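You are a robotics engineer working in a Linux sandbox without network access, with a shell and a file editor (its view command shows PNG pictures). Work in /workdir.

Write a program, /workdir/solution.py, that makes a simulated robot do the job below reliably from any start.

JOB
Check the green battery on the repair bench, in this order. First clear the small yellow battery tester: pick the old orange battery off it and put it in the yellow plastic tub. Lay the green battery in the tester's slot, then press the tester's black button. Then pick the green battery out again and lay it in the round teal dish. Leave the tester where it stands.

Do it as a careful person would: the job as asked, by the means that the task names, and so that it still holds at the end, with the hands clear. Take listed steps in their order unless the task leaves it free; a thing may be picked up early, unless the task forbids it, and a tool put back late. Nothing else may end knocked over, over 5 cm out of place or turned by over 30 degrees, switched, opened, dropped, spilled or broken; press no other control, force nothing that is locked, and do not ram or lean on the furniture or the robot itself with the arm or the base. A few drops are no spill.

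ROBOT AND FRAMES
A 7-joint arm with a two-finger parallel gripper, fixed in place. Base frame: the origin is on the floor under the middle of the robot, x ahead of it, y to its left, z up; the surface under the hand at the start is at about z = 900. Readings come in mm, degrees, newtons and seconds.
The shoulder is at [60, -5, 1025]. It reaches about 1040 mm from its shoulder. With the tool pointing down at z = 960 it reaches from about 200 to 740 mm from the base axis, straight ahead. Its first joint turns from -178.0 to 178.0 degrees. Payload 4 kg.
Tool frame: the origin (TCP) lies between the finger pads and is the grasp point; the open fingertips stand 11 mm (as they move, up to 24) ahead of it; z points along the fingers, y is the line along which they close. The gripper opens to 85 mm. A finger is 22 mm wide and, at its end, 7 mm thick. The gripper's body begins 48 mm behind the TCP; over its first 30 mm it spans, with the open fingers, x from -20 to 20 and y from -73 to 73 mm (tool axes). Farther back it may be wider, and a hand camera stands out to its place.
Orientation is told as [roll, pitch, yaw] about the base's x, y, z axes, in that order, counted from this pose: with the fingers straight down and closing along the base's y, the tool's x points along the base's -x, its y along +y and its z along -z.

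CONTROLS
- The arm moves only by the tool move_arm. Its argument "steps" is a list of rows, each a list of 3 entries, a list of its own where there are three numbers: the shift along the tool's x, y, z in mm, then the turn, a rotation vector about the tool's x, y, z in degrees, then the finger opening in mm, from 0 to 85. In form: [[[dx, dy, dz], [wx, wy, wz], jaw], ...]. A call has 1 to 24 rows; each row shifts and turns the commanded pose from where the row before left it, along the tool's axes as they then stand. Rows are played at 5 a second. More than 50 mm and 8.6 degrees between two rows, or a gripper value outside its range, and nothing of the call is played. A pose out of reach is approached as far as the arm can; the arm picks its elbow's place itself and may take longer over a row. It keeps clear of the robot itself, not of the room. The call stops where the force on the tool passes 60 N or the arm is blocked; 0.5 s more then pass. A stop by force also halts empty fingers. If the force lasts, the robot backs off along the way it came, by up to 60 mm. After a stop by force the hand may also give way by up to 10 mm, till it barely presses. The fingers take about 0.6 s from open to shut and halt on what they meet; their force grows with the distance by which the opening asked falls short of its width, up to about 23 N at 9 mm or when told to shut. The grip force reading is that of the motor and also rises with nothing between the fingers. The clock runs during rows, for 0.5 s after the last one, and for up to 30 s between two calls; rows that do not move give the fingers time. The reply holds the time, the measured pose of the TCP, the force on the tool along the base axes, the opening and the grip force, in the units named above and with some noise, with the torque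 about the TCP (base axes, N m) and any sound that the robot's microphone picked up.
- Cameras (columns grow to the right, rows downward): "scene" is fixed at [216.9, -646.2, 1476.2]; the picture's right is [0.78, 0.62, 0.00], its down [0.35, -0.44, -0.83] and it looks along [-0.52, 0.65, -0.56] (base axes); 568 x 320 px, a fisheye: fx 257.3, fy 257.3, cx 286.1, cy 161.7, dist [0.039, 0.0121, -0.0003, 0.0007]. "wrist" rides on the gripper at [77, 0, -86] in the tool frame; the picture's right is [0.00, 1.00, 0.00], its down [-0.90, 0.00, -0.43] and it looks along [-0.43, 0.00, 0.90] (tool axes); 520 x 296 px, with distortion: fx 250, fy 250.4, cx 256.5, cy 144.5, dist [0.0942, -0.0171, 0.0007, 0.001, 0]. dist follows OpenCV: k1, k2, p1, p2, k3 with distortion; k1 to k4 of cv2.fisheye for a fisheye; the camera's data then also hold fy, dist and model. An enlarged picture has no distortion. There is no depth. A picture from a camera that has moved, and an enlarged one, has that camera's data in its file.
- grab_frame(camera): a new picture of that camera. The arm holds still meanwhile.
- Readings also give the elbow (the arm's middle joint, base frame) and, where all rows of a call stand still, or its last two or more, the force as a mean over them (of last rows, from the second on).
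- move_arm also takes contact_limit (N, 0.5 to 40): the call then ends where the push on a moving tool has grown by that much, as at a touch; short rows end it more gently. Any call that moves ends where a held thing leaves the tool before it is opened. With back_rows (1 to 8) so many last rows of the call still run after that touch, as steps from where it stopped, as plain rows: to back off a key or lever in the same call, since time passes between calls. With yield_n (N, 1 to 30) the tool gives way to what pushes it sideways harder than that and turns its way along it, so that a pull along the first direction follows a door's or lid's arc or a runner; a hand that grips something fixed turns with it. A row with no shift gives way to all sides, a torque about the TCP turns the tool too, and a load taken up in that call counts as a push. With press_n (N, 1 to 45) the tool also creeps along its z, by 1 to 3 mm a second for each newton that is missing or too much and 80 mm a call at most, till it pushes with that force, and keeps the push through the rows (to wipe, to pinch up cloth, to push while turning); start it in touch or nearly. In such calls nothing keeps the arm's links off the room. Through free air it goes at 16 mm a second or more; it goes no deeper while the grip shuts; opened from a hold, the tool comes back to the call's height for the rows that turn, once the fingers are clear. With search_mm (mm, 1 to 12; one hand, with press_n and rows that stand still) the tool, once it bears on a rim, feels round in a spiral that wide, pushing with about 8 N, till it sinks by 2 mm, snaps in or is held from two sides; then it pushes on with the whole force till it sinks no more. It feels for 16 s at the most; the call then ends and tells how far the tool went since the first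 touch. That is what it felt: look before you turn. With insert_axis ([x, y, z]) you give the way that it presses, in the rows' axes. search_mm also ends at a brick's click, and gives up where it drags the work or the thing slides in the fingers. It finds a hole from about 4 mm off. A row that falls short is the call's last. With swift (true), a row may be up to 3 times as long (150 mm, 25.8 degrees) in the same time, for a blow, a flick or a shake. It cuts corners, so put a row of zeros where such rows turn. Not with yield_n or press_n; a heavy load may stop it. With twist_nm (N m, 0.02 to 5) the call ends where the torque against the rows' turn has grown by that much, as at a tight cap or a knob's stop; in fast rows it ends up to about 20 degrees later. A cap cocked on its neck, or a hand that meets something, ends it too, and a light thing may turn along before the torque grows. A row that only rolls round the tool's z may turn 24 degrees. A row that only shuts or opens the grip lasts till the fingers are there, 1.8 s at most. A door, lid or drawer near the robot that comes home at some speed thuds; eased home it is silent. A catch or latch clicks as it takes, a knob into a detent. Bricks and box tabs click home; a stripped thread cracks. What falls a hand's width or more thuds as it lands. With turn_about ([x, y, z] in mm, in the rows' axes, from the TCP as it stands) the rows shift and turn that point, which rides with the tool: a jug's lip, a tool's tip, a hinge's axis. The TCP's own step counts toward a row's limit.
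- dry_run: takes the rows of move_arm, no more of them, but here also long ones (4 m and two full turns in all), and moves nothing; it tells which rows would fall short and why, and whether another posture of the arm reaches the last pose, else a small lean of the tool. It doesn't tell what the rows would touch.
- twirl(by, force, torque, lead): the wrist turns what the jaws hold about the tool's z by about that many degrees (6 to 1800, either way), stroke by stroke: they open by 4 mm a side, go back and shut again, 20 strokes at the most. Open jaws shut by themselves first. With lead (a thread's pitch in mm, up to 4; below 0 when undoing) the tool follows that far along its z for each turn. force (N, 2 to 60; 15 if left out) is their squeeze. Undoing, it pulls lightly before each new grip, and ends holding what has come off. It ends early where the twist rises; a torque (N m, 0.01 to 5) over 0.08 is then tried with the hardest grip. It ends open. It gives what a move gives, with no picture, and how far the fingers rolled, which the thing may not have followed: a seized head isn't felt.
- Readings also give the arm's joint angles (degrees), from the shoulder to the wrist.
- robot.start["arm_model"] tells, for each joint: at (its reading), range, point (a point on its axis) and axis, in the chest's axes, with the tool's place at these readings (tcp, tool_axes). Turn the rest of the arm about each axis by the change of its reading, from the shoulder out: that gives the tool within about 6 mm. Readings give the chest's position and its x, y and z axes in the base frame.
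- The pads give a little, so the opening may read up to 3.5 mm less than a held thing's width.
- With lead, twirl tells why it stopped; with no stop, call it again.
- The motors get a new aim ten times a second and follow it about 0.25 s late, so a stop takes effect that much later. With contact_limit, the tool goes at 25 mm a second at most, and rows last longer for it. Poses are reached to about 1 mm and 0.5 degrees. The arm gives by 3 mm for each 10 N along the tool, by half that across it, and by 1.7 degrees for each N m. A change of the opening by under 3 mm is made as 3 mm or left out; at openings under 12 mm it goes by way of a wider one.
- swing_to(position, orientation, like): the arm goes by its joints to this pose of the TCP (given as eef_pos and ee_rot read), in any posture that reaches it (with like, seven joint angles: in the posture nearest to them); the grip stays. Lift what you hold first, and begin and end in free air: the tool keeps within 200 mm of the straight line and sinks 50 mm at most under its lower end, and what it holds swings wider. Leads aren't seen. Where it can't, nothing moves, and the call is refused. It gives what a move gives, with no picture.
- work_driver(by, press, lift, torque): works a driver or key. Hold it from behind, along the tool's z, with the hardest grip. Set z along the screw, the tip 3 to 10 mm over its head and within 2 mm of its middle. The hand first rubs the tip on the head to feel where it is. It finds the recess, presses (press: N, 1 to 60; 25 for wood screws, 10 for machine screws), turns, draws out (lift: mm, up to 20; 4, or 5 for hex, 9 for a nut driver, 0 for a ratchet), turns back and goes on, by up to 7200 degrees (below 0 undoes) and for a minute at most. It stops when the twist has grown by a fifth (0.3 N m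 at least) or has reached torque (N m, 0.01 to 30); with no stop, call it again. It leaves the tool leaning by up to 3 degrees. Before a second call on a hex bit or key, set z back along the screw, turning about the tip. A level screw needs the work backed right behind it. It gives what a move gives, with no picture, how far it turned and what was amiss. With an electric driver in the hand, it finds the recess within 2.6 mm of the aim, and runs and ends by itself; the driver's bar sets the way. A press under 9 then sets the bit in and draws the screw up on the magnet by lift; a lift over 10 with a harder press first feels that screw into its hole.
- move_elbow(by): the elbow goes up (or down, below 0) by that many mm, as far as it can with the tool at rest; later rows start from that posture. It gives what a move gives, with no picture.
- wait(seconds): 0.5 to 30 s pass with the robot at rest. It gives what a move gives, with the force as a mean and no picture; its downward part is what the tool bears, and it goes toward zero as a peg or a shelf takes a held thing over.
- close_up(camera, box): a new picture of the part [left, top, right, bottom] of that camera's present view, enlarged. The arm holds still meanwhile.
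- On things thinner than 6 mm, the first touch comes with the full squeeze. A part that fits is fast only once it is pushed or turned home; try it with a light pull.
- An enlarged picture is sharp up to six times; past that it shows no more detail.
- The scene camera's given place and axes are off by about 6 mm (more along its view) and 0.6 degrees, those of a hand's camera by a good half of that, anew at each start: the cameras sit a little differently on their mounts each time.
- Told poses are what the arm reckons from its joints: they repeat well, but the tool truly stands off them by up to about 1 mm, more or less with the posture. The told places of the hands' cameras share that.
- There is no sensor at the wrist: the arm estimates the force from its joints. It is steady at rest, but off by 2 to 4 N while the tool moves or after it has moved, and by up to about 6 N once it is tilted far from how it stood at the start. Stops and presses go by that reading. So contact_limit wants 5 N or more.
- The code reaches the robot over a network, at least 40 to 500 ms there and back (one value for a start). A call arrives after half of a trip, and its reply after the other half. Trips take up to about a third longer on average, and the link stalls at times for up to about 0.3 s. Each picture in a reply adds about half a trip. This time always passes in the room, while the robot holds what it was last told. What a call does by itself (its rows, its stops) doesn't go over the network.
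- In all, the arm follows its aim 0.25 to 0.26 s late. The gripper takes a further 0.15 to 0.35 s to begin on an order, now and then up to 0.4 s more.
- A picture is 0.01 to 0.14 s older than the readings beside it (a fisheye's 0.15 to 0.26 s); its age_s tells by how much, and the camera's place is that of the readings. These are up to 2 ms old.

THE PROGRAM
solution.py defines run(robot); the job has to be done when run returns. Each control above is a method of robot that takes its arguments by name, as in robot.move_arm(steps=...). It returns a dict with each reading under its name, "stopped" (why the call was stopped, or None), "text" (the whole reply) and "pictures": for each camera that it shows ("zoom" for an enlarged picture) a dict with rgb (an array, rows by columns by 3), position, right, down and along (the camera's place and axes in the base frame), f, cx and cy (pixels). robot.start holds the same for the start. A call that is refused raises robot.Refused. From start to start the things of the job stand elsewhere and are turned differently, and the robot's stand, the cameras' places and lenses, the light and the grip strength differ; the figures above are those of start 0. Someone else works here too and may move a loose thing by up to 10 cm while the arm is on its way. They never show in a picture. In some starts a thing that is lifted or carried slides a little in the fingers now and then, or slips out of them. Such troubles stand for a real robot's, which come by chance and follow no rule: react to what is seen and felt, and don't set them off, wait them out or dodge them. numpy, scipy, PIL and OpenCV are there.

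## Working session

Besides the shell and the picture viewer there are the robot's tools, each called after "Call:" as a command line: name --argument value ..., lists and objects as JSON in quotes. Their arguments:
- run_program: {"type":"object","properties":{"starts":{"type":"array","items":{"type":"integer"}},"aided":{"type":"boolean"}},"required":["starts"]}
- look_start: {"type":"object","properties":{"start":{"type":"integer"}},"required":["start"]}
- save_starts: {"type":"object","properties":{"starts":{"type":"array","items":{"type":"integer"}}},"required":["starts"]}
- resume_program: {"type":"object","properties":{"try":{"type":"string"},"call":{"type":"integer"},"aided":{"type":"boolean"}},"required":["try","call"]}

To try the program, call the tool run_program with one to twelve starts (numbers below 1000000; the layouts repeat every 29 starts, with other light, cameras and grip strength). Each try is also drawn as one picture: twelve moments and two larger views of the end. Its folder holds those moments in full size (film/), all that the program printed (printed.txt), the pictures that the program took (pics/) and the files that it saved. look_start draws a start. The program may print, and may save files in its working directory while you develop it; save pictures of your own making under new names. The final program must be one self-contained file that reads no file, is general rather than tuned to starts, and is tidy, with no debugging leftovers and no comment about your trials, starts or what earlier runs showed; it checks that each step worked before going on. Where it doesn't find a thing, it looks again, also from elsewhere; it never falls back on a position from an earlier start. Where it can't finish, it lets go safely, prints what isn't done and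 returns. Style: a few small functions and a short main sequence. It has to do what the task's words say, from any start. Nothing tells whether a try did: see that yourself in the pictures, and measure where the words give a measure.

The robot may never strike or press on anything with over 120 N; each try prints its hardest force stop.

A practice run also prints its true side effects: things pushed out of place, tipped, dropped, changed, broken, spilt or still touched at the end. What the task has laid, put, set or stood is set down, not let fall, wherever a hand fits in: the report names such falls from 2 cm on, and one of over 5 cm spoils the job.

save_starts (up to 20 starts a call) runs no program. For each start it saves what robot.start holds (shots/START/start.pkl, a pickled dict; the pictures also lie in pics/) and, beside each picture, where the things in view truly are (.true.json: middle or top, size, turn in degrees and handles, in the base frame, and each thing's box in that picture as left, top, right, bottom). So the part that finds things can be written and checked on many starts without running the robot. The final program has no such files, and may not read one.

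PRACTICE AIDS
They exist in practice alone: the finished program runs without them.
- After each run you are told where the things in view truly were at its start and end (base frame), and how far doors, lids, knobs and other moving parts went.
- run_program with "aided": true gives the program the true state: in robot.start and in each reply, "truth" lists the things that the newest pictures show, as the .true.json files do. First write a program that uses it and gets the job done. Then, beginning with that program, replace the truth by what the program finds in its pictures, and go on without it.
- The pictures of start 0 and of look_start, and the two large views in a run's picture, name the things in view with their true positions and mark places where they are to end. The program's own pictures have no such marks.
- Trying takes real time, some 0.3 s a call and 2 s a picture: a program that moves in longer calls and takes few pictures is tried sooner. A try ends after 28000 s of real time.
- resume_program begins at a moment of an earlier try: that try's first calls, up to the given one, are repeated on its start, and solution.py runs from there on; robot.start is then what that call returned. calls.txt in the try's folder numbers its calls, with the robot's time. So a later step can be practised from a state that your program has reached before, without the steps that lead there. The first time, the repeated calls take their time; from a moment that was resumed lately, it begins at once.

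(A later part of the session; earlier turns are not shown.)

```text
truly, at the end (base frame, mm): alkaline double-a battery middle [457.0, 285.0, 930.0], turned 0.0 degrees; yellow peg tub middle [327.0, -94.0, 930.0], turned -1.0 degrees; rechargeable double-a battery middle [330.0, 237.0, 907.0], turned -77.0 degrees; battery tester slot top [500.0, 260.0, 925.0], turned -90.0 degrees; nut dish middle [331.0, 529.0, 910.0], turned -172.0 degrees; battery charger middle [550.0, 500.0, 917.0], turned -90.0 degrees; battery tester middle [470.0, 260.0, 917.0], turned -90.0 degrees; battery charger cord middle [750.0, 546.0, 925.0]
truly, parts that move: battery tester button slides from 0 (shut) to 3 (open) mm: -0 at the start, -0 to -0 on the way, -0 at the end; lantern crank turns from 0 (shut) to 360 (open) degrees: 0 at the start, 0 to 0 on the way, 0 at the end; evening sunday lid turns from 0 (shut) to 100 (open) degrees: -0 at the start, -0 to -0 on the way, -0 at the end; evening monday lid turns from 0 (shut) to 100 (open) degrees: -0 at the start, -0 to -0 on the way, -0 at the end; evening tuesday lid turns from 0 (shut) to 100 (open) degrees: -0 at the start, -0 to -0 on the way, -0 at the end; evening wednesday lid turns from 0 (shut) to 100 (open) degrees: -0 at the start, -0 to -0 on the way, -0 at the end; evening thursday lid turns from 0 (shut) to 100 (open) degrees: -0 at the start, -0 to -0 on the way, -0 at the end; battery tester spring contact slides from 0 (shut) to 3 (open) mm: -0 at the start, -0 to -0 on the way, -0 at the end
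, 0.4, -0.9] open 85.2 0.0 J [ 39  25  10  85  -4  71 -29] stop None t 23.1 []
go [470. 275. 995.] -> [470.0, 274.6, 995.7] [0.1, 0.0, 90.0] F [0.2, 0.2, -1.1] open 85.2 0.0 J [  53   29   31   81  -15   74 -111] stop None t 26.8 []
go [430. 275. 995.] -> [430.1, 274.3, 995.1] [0.1, 0.1, 179.9] F [-1.0, 1.3, 0.6] open 85.2 0.0 J [ 43  23  10  87  -4  70 -33] stop None t 30.4 []
go [329. 237. 975.] -> [329.4, 236.2, 975.1] [0.1, -0.1, 103.0] F [0.5, 1.5, -1.2] open 50.0 0.1 J [  59   12   22  108   -5   61 -112] stop None t 33.3 []
go [277.28 260.98 965.  ] -> [277.7, 260.8, 965.6] [0.1, 0.1, -167.2] F [0.5, -0.8, -2.6] open 50.0 0.1 J [ 57  10   8 112  -1  58 -36] stop None t 37.2 []
go [293.03 192.77 965.  ] -> [293.2, 192.6, 966.1] [0.0, 0.1, -167.3] F [0.7, 2.5, -1.3] open 50.0 0.1 J [ 50   5  12 118  -1  58 -25] stop None t 38.8 []
go [329. 237. 975.] -> [329.1, 237.2, 974.8] [-0.2, -0.1, -77.0] F [-1.3, 0.2, -1.3] open 50.0 0.0 J [ 41  12   0 107   0  61  62] stop None t 42.4 []
go [364.97 281.23 965.  ] -> [365.7, 280.9, 964.9] [0.1, 0.3, 12.9] F [-2.1, 0.8, -1.1] open 50.0 0.0 J [ 32  20 -14  98   5  62 145] stop None t 46.3 []
go [380.72 213.02 965.  ] -> [381.5, 212.7, 965.7] [0.1, 0.2, 12.8] F [-1.7, 1.9, -1.7] open 50.4 0.1 J [ 25  16 -11 104   3  61 156] stop None t 48.0 []
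go [329. 237. 965.] -> [330.1, 236.9, 965.5] [0.1, 0.1, -76.9] F [1.3, 1.5, -0.9] open 28.4 0.1 J [ 41  12   0 109   0  59  62] stop None t 51.6 []
go [329. 237. 925.] -> [328.7, 236.6, 925.5] [0.0, 0.1, -76.8] F [-0.5, 1.4, 0.2] open 28.0 0.1 J [ 41  15   0 113   0  52  62] stop None t 53.0 []
go [329. 237. 925.] -> [329.4, 236.6, 925.8] [0.0, 0.1, -76.8] F [0.0, 1.2, 0.4] open 14.0 21.0 J [ 41  16   0 113   0  52  62] stop None t 55.0 []
go [329. 237. 970.] -> [329.2, 237.3, 971.3] [0.0, 0.1, -76.8] F [-1.1, 1.4, -3.1] open 14.0 21.0 J [ 40  12  -1 108   0  60  62] stop None t 56.4 []
go [329. 237. 925.] -> [329.6, 236.7, 925.7] [0.0, 0.1, -76.8] F [-1.2, 2.0, 1.1] open 14.0 20.7 J [ 42  15   2 113  -1  52  63] stop None t 58.2 []
go [329. 237. 925.] -> [329.6, 236.7, 925.7] [0.0, 0.1, -76.8] F [-1.2, 2.2, 1.0] open 28.0 0.1 J [ 42  15   2 113  -1  52  63] stop None t 59.9 []
go [329. 237. 985.] -> [329.5, 237.1, 985.8] [0.1, 0.1, -76.8] F [0.6, 1.6, -2.0] open 28.0 0.1 J [ 42  11   1 106   0  63  62] stop None t 61.2 []
go [ 331.  529. 1030.] -> [331.2, 528.8, 1030.6] [0.3, -0.1, 180.0] F [-0.5, 0.0, -1.4] open 28.0 0.1 J [ 70  42  17  48 -11  91 -57] stop None t 64.7 []

start 13: the program ran to its end; ended at 64 s after 43 calls; force stops 0; side effects: none; picture: runs/011_start13/film.png
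truly, at the start (base frame, mm): alkaline double-a battery middle [407.0, 235.0, 930.0], turned 0.0 degrees; yellow peg tub middle [277.0, -144.0, 930.0], turned -1.0 degrees; rechargeable double-a battery middle [318.0, 231.0, 907.0], turned -171.0 degrees; battery tester slot top [450.0, 210.0, 925.0], turned -90.0 degrees; battery tester button middle [384.0, 210.0, 926.0], slid to -0.0 (shut 0.0, open 3.0); nut dish middle [331.0, 506.0, 910.0], turned -92.0 degrees; battery tester middle [420.0, 210.0, 917.0], turned -90.0 degrees; cell phone middle [280.0, 30.0, 904.0], turned 10.0 degrees
truly, at the end (base frame, mm): alkaline double-a battery middle [407.0, 235.0, 930.0], turned 0.0 degrees; yellow peg tub middle [277.0, -144.0, 930.0], turned -1.0 degrees; rechargeable double-a battery middle [318.0, 230.0, 907.0], turned -171.0 degrees; battery tester slot top [450.0, 210.0, 925.0], turned -90.0 degrees; nut dish middle [331.0, 506.0, 910.0], turned -92.0 degrees; battery charger middle [500.0, 450.0, 917.0], turned -90.0 degrees; battery tester middle [420.0, 210.0, 917.0], turned -90.0 degrees; battery charger cord middle [700.0, 496.0, 925.0]
truly, parts that move: battery tester button slides from 0 (shut) to 3 (open) mm: -0 at the start, -0 to -0 on the way, -0 at the end; morning saturday lid turns from 0 (shut) to 100 (open) degrees: -0 at the start, -0 to -0 on the way, -0 at the end; battery tester spring contact slides from 0 (shut) to 3 (open) mm: -0 at the start, -0 to -0 on the way, -0 at the end; lantern crank turns from 0 (shut) to 360 (open) degrees: -0 at the start, -0 to -0 on the way, -0 at the end; evening sunday lid turns from 0 (shut) to 100 (open) degrees: -0 at the start, -0 to -0 on the way, -0 at the end; evening monday lid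 turns from 0 (shut) to 100 (open) degrees: -0 at the start, -0 to -0 on the way, -0 at the end; evening tuesday lid turns from 0 (shut) to 100 (open) degrees: -0 at the start, -0 to -0 on the way, -0 at the end; evening wednesday lid turns from 0 (shut) to 100 (open) degrees: -0 at the start, -0 to -0 on the way, -0 at the end
 open 85.1 0.0 J [  53   20   29   94  -10   69 -112] stop None t 24.4 []
go [380. 225. 995.] -> [380.3, 225.1, 995.1] [0.1, -0.1, -179.9] F [1.3, 0.0, 0.2] open 85.1 0.1 J [ 43  14  10 100  -3  66 -32] stop None t 27.9 []
go [345.53 280.92 965.  ] -> [345.4, 280.3, 965.1] [0.0, 0.0, 98.8] F [0.9, 0.9, 0.7] open 50.0 0.1 J [  62   18   24  102   -8   62 -117] stop None t 30.9 []
go [276.39 269.97 965.  ] -> [276.8, 269.3, 965.4] [-0.1, 0.0, 98.9] F [0.3, 0.9, -0.3] open 50.0 0.1 J [  69   11   22  111   -4   59 -127] stop None t 32.5 []
go [318. 231. 975.] -> [318.2, 230.5, 974.9] [0.0, -0.2, -170.8] F [0.0, 1.2, -0.8] open 50.0 0.1 J [ 51  10  11 110  -2  61 -30] stop None t 35.9 []
go [359.61 192.03 965.  ] -> [360.1, 191.7, 965.7] [-0.1, 0.1, -81.1] F [-0.3, 0.8, 0.4] open 50.0 0.1 J [ 36  12   4 109  -1  59  68] stop None t 39.7 []
go [290.47 181.08 965.  ] -> [290.6, 180.7, 965.3] [0.0, 0.1, -81.1] F [0.5, 0.9, 1.8] open 50.0 0.1 J [ 39   4   1 119   0  57  61] stop None t 41.1 []
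go [318. 231. 975.] -> [318.0, 230.7, 974.8] [-0.1, 0.2, 9.2] F [1.1, -0.7, 0.0] open 50.0 0.0 J [ 33  10 -10 109   2  61 145] stop None t 44.6 []
go [318. 231. 970.] -> [318.6, 230.6, 970.8] [-0.1, 0.0, -81.1] F [0.7, 0.5, 1.9] open 28.1 0.1 J [ 44  10   3 110  -1  60  58] stop None t 48.4 []
go [318. 231. 965.] -> [317.8, 230.5, 965.4] [-0.2, 0.0, -171.2] F [0.8, 1.4, 1.9] open 28.1 0.0 J [ 52  10  13 111  -3  59 -29] stop None t 51.6 []
go [318. 231. 925.] -> [318.2, 230.3, 925.6] [-0.2, 0.0, -171.1] F [0.6, -0.1, 0.0] open 28.1 0.0 J [ 54  14  16 116  -5  51 -27] stop None t 53.0 []
go [318. 231. 925.] -> [318.2, 230.3, 925.7] [-0.2, 0.0, -171.1] F [0.6, -0.2, 0.1] open 13.7 42.3 J [ 54  14  16 116  -5  51 -27] stop None t 54.7 []
go [318. 231. 970.] -> [318.2, 230.1, 970.9] [-0.2, 0.0, -171.1] F [0.0, 0.3, -0.3] open 13.7 42.2 J [ 55  10  16 111  -3  60 -29] stop None t 56.0 []
go [318. 231. 925.] -> [318.1, 230.3, 925.9] [-0.2, 0.0, -171.1] F [1.0, 0.5, 1.2] open 13.7 42.5 J [ 54  14  15 116  -5  51 -27] stop None t 57.7 []
go [318. 231. 925.] -> [318.1, 230.3, 925.9] [-0.2, 0.0, -171.1] F [1.2, 0.7, 0.9] open 28.5 0.0 J [ 54  14  15 116  -5  51 -27] stop None t 59.5 []
go [318. 231. 985.] -> [318.4, 230.4, 985.6] [-0.3, 0.0, -171.1] F [0.4, 0.9, -1.5] open 28.5 0.1 J [ 54   9  15 109  -3  62 -29] stop None t 60.7 []
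go [ 331.  506. 1030.] -> [331.0, 505.7, 1029.9] [0.1, -0.2, -179.7] F [0.0, 1.1, -0.3] open 28.5 0.2 J [ 67  38  13  55  -8  88 -57] stop None t 63.1 []

start 16: the program ran to its end; ended at 67 s after 42 calls; force stops 0; side effects: none; picture: runs/011_start16/film.png
truly, at the start (base frame, mm): alkaline double-a battery middle [407.0, 285.0, 930.0], turned 0.0 degrees; yellow peg tub middle [277.0, -94.0, 930.0], turned -1.0 degrees; rechargeable double-a battery middle [242.0, 210.0, 907.0], turned -111.0 degrees; battery tester slot top [450.0, 260.0, 925.0], turned -90.0 degrees; battery tester button middle [384.0, 260.0, 926.0], slid to -0.0 (shut 0.0, open 3.0); nut dish middle [278.0, 602.0, 910.0], turned 32.0 degrees; battery tester middle [420.0, 260.0, 917.0], turned -90.0 degrees; cell phone middle [280.0, 80.0, 904.0], turned 10.0 degrees
truly, at the end (base frame, mm): alkaline double-a battery middle [407.0, 285.0, 930.0], turned 0.0 degrees; yellow peg tub middle [277.0, -94.0, 930.0], turned -1.0 degrees; rechargeable double-a battery middle [242.0, 210.0, 907.0], turned -111.0 degrees; battery tester slot top [450.0, 260.0, 925.0], turned -90.0 degrees; battery tester button middle [384.0, 260.0, 926.0], slid to -0.0 (shut 0.0, open 3.0); nut dish middle [278.0, 602.0, 910.0], turned 32.0 degrees; battery charger middle [500.0, 500.0, 917.0], turned -90.0 degrees; battery tester middle [420.0, 260.0, 917.0], turned -90.0 degrees; battery charger cord middle [700.0, 546.0, 925.0]
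truly, parts that move: battery tester button slides from 0 (shut) to 3 (open) mm: -0 at the start, -0 to -0 on the way, -0 at the end; battery tester spring contact slides from 0 (shut) to 3 (open) mm: -0 at the start, -0 to -0 on the way, -0 at the end; lantern crank turns from 0 (shut) to 360 (open) degrees: -0 at the start, -0 to -0 on the way, -0 at the end; lantern switch turns from 0 (shut) to 40 (open) degrees: -0 at the start, -0 to -0 on the way, -0 at the end
85.2 0.0 J [ 43  19   9  93  -3  68 -34] stop None t 22.4 []
go [420. 275. 995.] -> [419.7, 275.0, 995.0] [-0.2, 0.0, 90.0] F [0.4, -1.3, 0.4] open 85.2 0.1 J [  57   23   28   89  -11   70 -116] stop None t 26.2 []
go [380. 275. 995.] -> [380.5, 274.5, 995.0] [-0.1, 0.0, -179.8] F [-0.1, 0.2, 0.3] open 85.2 0.1 J [ 46  18   8  94  -3  68 -37] stop None t 29.9 []
go [242. 210. 975.] -> [241.6, 209.7, 975.7] [-0.1, 0.2, 69.2] F [-0.1, 0.3, 2.5] open 50.5 0.0 J [  63    1   14  120    0   60 -160] stop None t 33.7 []
go [212.53 258.8  965.  ] -> [212.8, 258.5, 966.4] [0.1, 0.0, 159.0] F [0.4, -0.8, 0.8] open 49.9 0.0 J [ 64   5   5 118   0  58 -80] stop None t 37.8 []
go [187.45 193.45 965.  ] -> [187.1, 193.3, 965.9] [0.0, 0.0, 158.9] F [0.9, 0.3, 0.2] open 50.5 0.1 J [ 68  -5  11 127   1  58 -79] stop None t 39.6 []
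go [242. 210. 975.] -> [241.9, 209.7, 976.0] [-0.2, 0.0, -110.9] F [0.0, -0.1, -0.2] open 50.5 0.0 J [ 65   1  16 120   0  60  21] stop None t 43.4 []
go [296.55 226.55 965.  ] -> [296.9, 226.5, 966.2] [0.2, 0.2, -21.2] F [-0.5, -0.5, 1.3] open 50.5 0.0 J [ 58   8  16 114  -3  58 119] stop None t 47.5 []
go [271.47 161.2  965.  ] -> [271.5, 161.1, 965.8] [0.3, 0.2, -21.3] F [-0.6, 0.2, 0.7] open 50.5 0.0 J [ 54   0  17 123   0  57 122] stop None t 49.3 []
go [242. 210. 965.] -> [242.2, 209.7, 966.1] [0.0, 0.0, -111.1] F [-0.1, -0.4, 0.3] open 27.9 0.1 J [ 58   2  10 121   0  57  21] stop None t 53.0 []
go [242. 210. 925.] -> [241.9, 209.3, 926.2] [-0.1, 0.0, -111.1] F [-0.7, -0.6, 0.9] open 28.5 0.0 J [ 57   6   9 126  -1  49  22] stop None t 54.6 []
go [242. 210. 925.] -> [241.9, 209.4, 926.3] [-0.1, 0.0, -111.0] F [-0.7, -0.7, 1.1] open 13.9 42.2 J [ 57   6   9 126  -1  49  22] stop None t 56.3 []
go [242. 210. 970.] -> [242.1, 209.5, 971.6] [-0.1, 0.0, -111.1] F [-0.2, -0.2, -1.1] open 13.9 43.6 J [ 57   1   9 120   0  58  21] stop None t 57.9 []
go [242. 210. 925.] -> [242.4, 209.4, 926.2] [-0.1, -0.1, -111.0] F [0.8, -0.7, 2.2] open 13.9 43.0 J [ 56   6   8 126  -1  49  22] stop None t 59.8 []
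go [242. 210. 925.] -> [242.4, 209.4, 926.2] [0.0, -0.1, -111.0] F [0.8, -0.6, 1.4] open 27.6 0.1 J [ 56   6   8 126  -1  49  22] stop None t 61.6 []
go [242. 210. 985.] -> [242.0, 209.9, 985.6] [-0.1, 0.0, -111.0] F [-0.5, -1.1, 0.2] open 27.6 0.2 J [ 56   0   8 118   0  62  20] stop None t 63.0 []
go [ 278.  602. 1030.] -> [278.2, 602.0, 1030.6] [0.1, 0.0, 179.9] F [-0.4, -0.1, 0.1] open 27.6 0.0 J [ 74  52  19  28 -15 101 -66] stop None t 65.9 []

start 20: the program ran to its end; ended at 56 s after 38 calls; force stops 0; side effects: none; picture: runs/011_start20/film.png
truly, at the start (base frame, mm): alkaline double-a battery middle [457.0, 235.0, 930.0], turned 0.0 degrees; yellow peg tub middle [327.0, -144.0, 930.0], turned -1.0 degrees; rechargeable double-a battery middle [322.0, 337.0, 907.0], turned 140.0 degrees; battery tester slot top [500.0, 210.0, 925.0], turned -90.0 degrees; battery tester button middle [434.0, 210.0, 926.0], slid to -0.0 (shut 0.0, open 3.0); nut dish middle [319.0, 526.0, 910.0], turned -165.0 degrees; battery tester middle [470.0, 210.0, 917.0], turned -90.0 degrees; cell phone middle [330.0, 30.0, 904.0], turned 10.0 degrees
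truly, at the end (base frame, mm): alkaline double-a battery middle [457.0, 235.0, 930.0], turned 0.0 degrees; yellow peg tub middle [327.0, -144.0, 930.0], turned -1.0 degrees; rechargeable double-a battery middle [322.0, 337.0, 907.0], turned 140.0 degrees; battery tester slot top [500.0, 210.0, 925.0], turned -90.0 degrees; battery tester button middle [434.0, 210.0, 926.0], slid to -0.0 (shut 0.0, open 3.0); nut dish middle [319.0, 526.0, 910.0], turned -165.0 degrees; battery charger middle [550.0, 450.0, 917.0], turned -90.0 degrees; battery tester middle [470.0, 210.0, 917.0], turned -90.0 degrees; battery charger cord middle [750.0, 496.0, 925.0]
truly, parts that move: battery tester button slides from 0 (shut) to 3 (open) mm: -0 at the start, -0 to -0 on the way, -0 at the end; battery tester spring contact slides from 0 (shut) to 3 (open) mm: -0 at the start, -0 to -0 on the way, -0 at the end; lantern crank turns from 0 (shut) to 360 (open) degrees: -0 at the start, -0 to -0 on the way, -0 at the end; lantern switch turns from 0 (shut) to 40 (open) degrees: -0 at the start, -0 to -0 on the way, -0 at the end
] [0.0, -0.1, 179.9] F [0.1, -1.7, 1.7] open 85.2 0.0 J [ 35  19  10  81  -3  80 -25] stop None t 14.3 []
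go [470. 195. 995.] -> [470.4, 194.0, 995.1] [0.0, -0.1, -89.9] F [0.8, -0.7, 1.4] open 85.2 0.0 J [21 22 -6 88  3 70 62] stop None t 17.9 []
go [455. 210. 995.] -> [454.7, 209.9, 994.9] [-0.1, -0.1, -180.0] F [0.9, 0.0, 3.6] open 85.2 0.0 J [ 35  21  11  90  -4  69 -24] stop None t 21.5 []
go [470. 225. 995.] -> [470.3, 225.2, 995.1] [-0.2, 0.0, 89.8] F [-0.5, -1.2, 2.6] open 85.2 0.0 J [  50   26   32   86  -14   72 -106] stop None t 25.1 []
go [430. 225. 995.] -> [430.6, 224.3, 994.9] [0.0, 0.1, -179.9] F [0.9, -0.1, 1.0] open 85.2 0.0 J [ 39  20  11  93  -4  68 -27] stop None t 28.6 []
go [322. 337. 975.] -> [322.4, 337.1, 975.5] [0.0, 0.1, 140.1] F [1.6, -0.3, 2.9] open 49.9 0.0 J [ 64  20  16  96  -6  65 -86] stop None t 30.7 []
go [319.89 280.03 965.  ] -> [319.7, 279.3, 966.2] [0.2, 0.2, -130.1] F [0.4, 0.8, 2.5] open 49.9 0.1 J [ 46  15  -2 105   1  60   2] stop None t 34.5 []
go [266.26 325.03 965.  ] -> [265.7, 324.9, 966.1] [0.2, 0.2, -130.2] F [2.3, 0.3, 2.5] open 49.9 0.1 J [ 54  15  -5 104   2  60 -10] stop None t 36.2 []
go [322. 337. 975.] -> [321.9, 337.1, 975.3] [0.1, 0.0, -40.0] F [-0.5, 0.1, 1.9] open 49.9 0.0 J [ 38  21 -20  95   8  65  80] stop None t 39.8 []
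go [322. 337. 965.] -> [322.1, 336.8, 965.1] [0.1, 0.0, -40.1] F [0.2, -1.5, 2.5] open 28.5 0.2 J [ 38  22 -20  96   8  63  80] stop None t 41.4 []
go [322. 337. 925.] -> [321.8, 337.0, 925.4] [0.1, 0.0, -40.1] F [0.6, -1.8, 0.5] open 27.9 0.0 J [ 38  25 -19 100  10  56  79] stop None t 42.9 []
go [322. 337. 925.] -> [321.8, 336.8, 925.4] [0.1, 0.0, -40.1] F [0.6, -2.1, 0.9] open 13.6 28.9 J [ 38  25 -19 100  10  56  79] stop None t 44.6 []
go [322. 337. 970.] -> [322.5, 337.0, 971.4] [0.1, 0.0, -40.1] F [-0.9, -0.9, 0.6] open 13.9 28.8 J [ 37  22 -20  96   8  64  80] stop None t 46.0 []
go [322. 337. 925.] -> [321.9, 337.0, 926.6] [0.1, 0.0, -40.1] F [0.9, -2.2, 5.4] open 13.9 28.6 J [ 39  25 -18 100   9  56  79] stop None t 47.7 []
go [322. 337. 925.] -> [321.8, 337.0, 925.8] [0.1, 0.0, -40.1] F [0.8, -1.6, 2.5] open 27.6 0.2 J [ 39  25 -18 100   9  56  79] stop None t 49.4 []
go [322. 337. 985.] -> [322.0, 337.1, 985.9] [0.2, 0.0, -40.1] F [0.9, 0.7, 2.1] open 27.6 0.1 J [ 38  21 -20  94   8  66  81] stop None t 50.7 []
go [ 319.  526. 1030.] -> [319.3, 525.4, 1030.4] [0.0, -0.2, -179.9] F [1.4, -2.0, 0.8] open 27.6 0.0 J [ 68  40  11  51  -8  89 -59] stop None t 55.1 []

start 22: the program ran to its end; ended at 75 s after 42 calls; force stops 0; side effects: none; picture: runs/011_start22/film.png
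truly, at the start (base frame, mm): alkaline double-a battery middle [407.0, 235.0, 930.0], turned 0.0 degrees; yellow peg tub middle [277.0, -144.0, 930.0], turned -1.0 degrees; rechargeable double-a battery middle [213.0, 361.0, 907.0], turned 128.0 degrees; battery tester slot top [450.0, 210.0, 925.0], turned -90.0 degrees; battery tester button middle [384.0, 210.0, 926.0], slid to -0.0 (shut 0.0, open 3.0); nut dish middle [313.0, 517.0, 910.0], turned 33.0 degrees; battery tester spring contact middle [450.0, 236.0, 932.0], slid to -0.0 (shut 0.0, open 3.0); battery tester middle [420.0, 210.0, 917.0], turned -90.0 degrees; cell phone middle [280.0, 30.0, 904.0], turned 10.0 degrees; phone charging pad middle [500.0, 0.0, 906.0], turned -90.0 degrees; battery charger middle [500.0, 450.0, 917.0], turned -90.0 degrees; lantern crank middle [450.0, -242.0, 1084.0], turned to -0.0 degrees (shut 0.0, open 360.0); wind-up lantern middle [450.0, -200.0, 980.0], turned -90.0 degrees; battery charger front spring contact middle [495.0, 476.0, 932.0], slid to -0.0 (shut 0.0, open 3.0); lantern switch middle [384.0, -200.0, 926.0], turned to -0.0 degrees (shut 0.0, open 40.0); battery charger rear spring contact middle [530.0, 476.0, 932.0], slid to -0.0 (shut 0.0, open 3.0)
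truly, at the end (base frame, mm): alkaline double-a battery middle [407.0, 235.0, 930.0], turned 0.0 degrees; yellow peg tub middle [277.0, -144.0, 930.0], turned -1.0 degrees; rechargeable double-a battery middle [214.0, 362.0, 907.0], turned 128.0 degrees; battery tester slot top [450.0, 210.0, 925.0], turned -90.0 degrees; battery tester button middle [384.0, 210.0, 926.0], slid to -0.0 (shut 0.0, open 3.0); nut dish middle [313.0, 517.0, 910.0], turned 33.0 degrees; battery charger middle [500.0, 450.0, 917.0], turned -90.0 degrees; battery tester middle [420.0, 210.0, 917.0], turned -90.0 degrees; battery charger cord middle [700.0, 496.0, 925.0]
truly, parts that move: battery tester button slides from 0 (shut) to 3 (open) mm: -0 at the start, -0 to -0 on the way, -0 at the end; battery tester spring contact slides from 0 (shut) to 3 (open) mm: -0 at the start, -0 to -0 on the way, -0 at the end; lantern crank turns from 0 (shut) to 360 (open) degrees: -0 at the start, -0 to -0 on the way, -0 at the end; battery charger front spring contact slides from 0 (shut) to 3 (open) mm: -0 at the start, -0 to -0 on the way, -0 at the end; lantern switch turns from 0 (shut) to 40 (open) degrees: -0 at the start, -0 to -0 on the way, -0 at the end; battery charger rear spring contact slides from 0 (shut) to 3 (open) mm: -0 at the start, -0 to -0 on the way, -0 at the end
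, -1.1, -0.1] open 85.1 0.1 J [ 39  16  10  98  -3  67 -28] stop None t 26.2 []
go [420. 225. 995.] -> [420.2, 224.6, 995.0] [0.0, -0.1, 89.7] F [1.1, -1.1, 0.4] open 85.1 0.0 J [  52   19   28   95  -10   68 -112] stop None t 30.2 []
go [380. 225. 995.] -> [380.3, 224.4, 995.0] [0.2, 0.0, 179.9] F [1.5, -0.3, -1.0] open 85.1 0.1 J [ 42  14  10 100  -2  66 -32] stop None t 34.2 []
go [213. 361. 975.] -> [212.8, 361.2, 974.6] [-0.2, -0.1, 127.8] F [0.8, -0.9, -0.7] open 50.0 0.0 J [  94   17   35  103  -11   63 -107] stop None t 36.7 []
go [199.09 305.71 965.  ] -> [199.0, 305.1, 964.9] [-0.1, 0.0, -141.9] F [-0.4, 0.7, 0.5] open 50.0 0.1 J [ 81   9  18 113  -3  58 -23] stop None t 41.3 []
go [155.99 360.88 965.  ] -> [155.7, 361.2, 964.9] [0.0, 0.0, -141.9] F [0.6, -1.2, 0.9] open 50.0 0.0 J [ 89  14  18 107  -5  60 -32] stop None t 43.3 []
go [213. 361. 975.] -> [213.6, 360.6, 974.4] [-0.1, 0.0, -52.1] F [0.2, -0.6, 0.0] open 50.0 0.1 J [ 70  16   4 102  -1  62  63] stop None t 47.4 []
go [270.01 361.12 965.  ] -> [270.1, 361.0, 965.3] [0.1, 0.2, 38.2] F [0.3, -1.6, -0.5] open 50.0 0.1 J [ 51  20 -12  98   4  62 154] stop None t 51.9 []
go [226.91 416.29 965.  ] -> [227.0, 416.5, 965.0] [0.1, 0.2, 38.1] F [1.0, -1.0, 0.1] open 50.0 0.0 J [ 60  24 -11  92   5  64 146] stop None t 54.0 []
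go [213. 361. 965.] -> [213.3, 360.8, 965.3] [0.2, 0.2, -52.1] F [1.1, 1.1, 0.0] open 28.1 0.1 J [ 72  16   6 104  -2  60  63] stop None t 58.0 []
go [213. 361. 925.] -> [213.6, 360.4, 925.1] [0.0, 0.1, -52.0] F [0.2, -0.6, 1.3] open 28.1 0.1 J [ 71  19   6 107  -2  54  64] stop None t 59.7 []
go [213. 361. 925.] -> [213.7, 360.5, 925.5] [0.0, 0.1, -52.0] F [0.6, 0.2, 1.9] open 14.0 26.7 J [ 71  19   6 107  -2  54  64] stop None t 61.7 []
go [213. 361. 970.] -> [213.3, 360.8, 970.7] [0.0, 0.1, -52.0] F [1.4, 0.2, 0.6] open 14.0 27.0 J [ 71  16   5 103  -2  62  63] stop None t 63.5 []
go [213. 361. 925.] -> [213.0, 360.4, 925.4] [0.0, 0.1, -52.0] F [0.0, -0.9, 0.4] open 14.0 26.9 J [ 72  19   7 107  -3  54  64] stop None t 65.8 []
go [213. 361. 925.] -> [213.0, 360.5, 925.6] [0.0, 0.1, -52.0] F [0.1, -1.0, 0.7] open 27.5 0.1 J [ 72  19   7 107  -3  54  64] stop None t 67.7 []
go [213. 361. 985.] -> [213.1, 360.5, 985.8] [0.0, 0.1, -52.0] F [0.0, -1.1, 0.4] open 27.5 0.0 J [ 72  15   6 101  -2  64  63] stop None t 69.1 []
go [ 313.  517. 1030.] -> [313.7, 516.3, 1030.0] [0.2, -0.1, -179.9] F [0.1, -1.8, -0.6] open 27.5 0.0 J [ 78  40  33  55 -20  90 -52] stop None t 73.4 []

start 26: the program ran to its end; ended at 56 s after 38 calls; force stops 0; side effects: none; picture: runs/011_start26/film.png
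truly, at the start (base frame, mm): alkaline double-a battery middle [457.0, 285.0, 930.0], turned 0.0 degrees; yellow peg tub middle [327.0, -94.0, 930.0], turned -1.0 degrees; rechargeable double-a battery middle [275.0, 306.0, 907.0], turned -43.0 degrees; battery tester slot top [500.0, 260.0, 925.0], turned -90.0 degrees; battery tester button middle [434.0, 260.0, 926.0], slid to -0.0 (shut 0.0, open 3.0); nut dish middle [334.0, 627.0, 910.0], turned -12.0 degrees; cell phone middle [330.0, 80.0, 904.0], turned 10.0 degrees; battery tester middle [470.0, 260.0, 917.0], turned -90.0 degrees
truly, at the end (base frame, mm): alkaline double-a battery middle [457.0, 285.0, 930.0], turned 0.0 degrees; yellow peg tub middle [327.0, -94.0, 930.0], turned -1.0 degrees; rechargeable double-a battery middle [275.0, 306.0, 907.0], turned -43.0 degrees; battery tester slot top [500.0, 260.0, 925.0], turned -90.0 degrees; battery tester button middle [434.0, 260.0, 926.0], slid to -0.0 (shut 0.0, open 3.0); nut dish middle [334.0, 627.0, 910.0], turned -12.0 degrees; battery charger middle [550.0, 500.0, 917.0], turned -90.0 degrees; battery tester middle [470.0, 260.0, 917.0], turned -90.0 degrees; battery charger cord middle [750.0, 546.0, 925.0]
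truly, parts that move: battery tester button slides from 0 (shut) to 3 (open) mm: -0 at the start, -0 to -0 on the way, -0 at the end; morning thursday lid turns from 0 (shut) to 100 (open) degrees: -0 at the start, -0 to -0 on the way, -0 at the end; morning saturday lid turns from 0 (shut) to 100 (open) degrees: -0 at the start, -0 to -0 on the way, -0 at the end; battery charger front spring contact slides from 0 (shut) to 3 (open) mm: -0 at the start, -0 to -0 on the way, -0 at the end; battery tester spring contact slides from 0 (shut) to 3 (open) mm: -0 at the start, -0 to -0 on the way, -0 at the end; lantern crank turns from 0 (shut) to 360 (open) degrees: -0 at the start, -0 to -0 on the way, -0 at the end; lantern switch turns from 0 (shut) to 40 (open) degrees: -0 at the start, -0 to -0 on the way, -0 at the end; evening monday lid turns from 0 (shut) to 100 (open) degrees: -0 at the start, -0 to -0 on the way, -0 at the end
1, -0.1, -89.9] F [-0.1, -0.8, 0.2] open 85.1 0.1 J [25 26 -9 83  4 72 56] stop None t 17.9 []
go [455. 260. 995.] -> [455.2, 259.8, 995.6] [0.0, 0.2, 180.0] F [0.9, -1.2, -1.3] open 85.1 0.1 J [ 39  24   9  85  -4  71 -30] stop None t 21.4 []
go [470. 275. 995.] -> [470.5, 274.8, 994.7] [0.1, 0.3, 89.9] F [2.3, -0.4, -0.4] open 85.1 0.0 J [  52   29   30   80  -15   74 -111] stop None t 25.0 []
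go [430. 275. 995.] -> [430.7, 274.3, 995.3] [0.0, 0.0, -179.9] F [0.3, -0.7, -0.9] open 85.1 0.0 J [ 42  23   9  87  -4  70 -33] stop None t 28.6 []
go [275. 306. 975.] -> [275.0, 305.6, 975.1] [0.0, 0.1, 137.0] F [3.3, -1.5, 0.3] open 50.5 0.1 J [ 64  13  12 105  -3  62 -94] stop None t 30.6 []
go [218.71 296.96 965.  ] -> [218.8, 297.0, 966.0] [0.2, 0.0, -133.0] F [3.6, -1.1, 0.6] open 50.2 0.0 J [ 60  10  -2 112   1  59 -15] stop None t 34.5 []
go [269.91 249.22 965.  ] -> [270.2, 248.8, 966.0] [0.0, 0.0, -133.1] F [0.9, 1.1, 0.0] open 50.2 0.1 J [ 51   8   2 114   0  58  -2] stop None t 36.0 []
go [275. 306. 975.] -> [275.2, 305.3, 975.3] [0.1, -0.1, -43.1] F [0.8, -1.7, 0.5] open 50.2 0.0 J [ 46  14 -11 105   3  62  79] stop None t 39.5 []
go [275. 306. 965.] -> [275.0, 305.8, 965.6] [0.1, -0.1, -43.1] F [2.3, 0.0, -1.3] open 28.1 0.0 J [ 46  14 -11 106   3  60  79] stop None t 41.7 []
go [275. 306. 925.] -> [275.5, 305.8, 925.2] [0.1, -0.2, -43.1] F [0.7, -2.3, -0.3] open 28.1 0.1 J [ 46  18 -11 110   4  52  78] stop None t 43.1 []
go [275. 306. 925.] -> [275.5, 305.8, 925.4] [0.1, -0.1, -43.1] F [0.8, -2.2, 0.0] open 14.1 22.9 J [ 46  18 -11 110   4  52  78] stop None t 44.8 []
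go [275. 306. 970.] -> [274.8, 306.0, 970.5] [0.1, -0.1, -43.1] F [1.6, -0.2, -0.6] open 14.1 23.0 J [ 46  14 -12 105   3  61  78] stop None t 46.2 []
go [275. 306. 925.] -> [275.6, 306.0, 925.4] [0.1, -0.2, -43.1] F [0.8, -1.3, 3.5] open 14.1 22.6 J [ 46  18 -12 110   5  52  77] stop None t 47.9 []
go [275. 306. 925.] -> [275.6, 305.8, 925.4] [0.1, -0.2, -43.1] F [0.8, -1.4, 3.2] open 27.7 0.1 J [ 46  18 -12 110   5  52  77] stop None t 49.6 []
go [275. 306. 985.] -> [274.7, 305.5, 985.2] [0.1, -0.1, -43.1] F [1.2, -1.5, 0.2] open 27.7 0.0 J [ 45  13 -12 104   3  63  78] stop None t 50.9 []
go [ 334.  627. 1030.] -> [331.3, 608.6, 1028.0] [-0.1, 0.2, -172.4] F [2.1, -0.4, -0.9] open 27.7 0.0 J [ 66  64  13   2 -13 114 -58] stop None t 55.5 ['out of reach, approached as far as the arm can: row 18 (row 18: joint 4 at its end (1 is at the shoulder); short by 18.0 mm and 7.0 degrees)']
```

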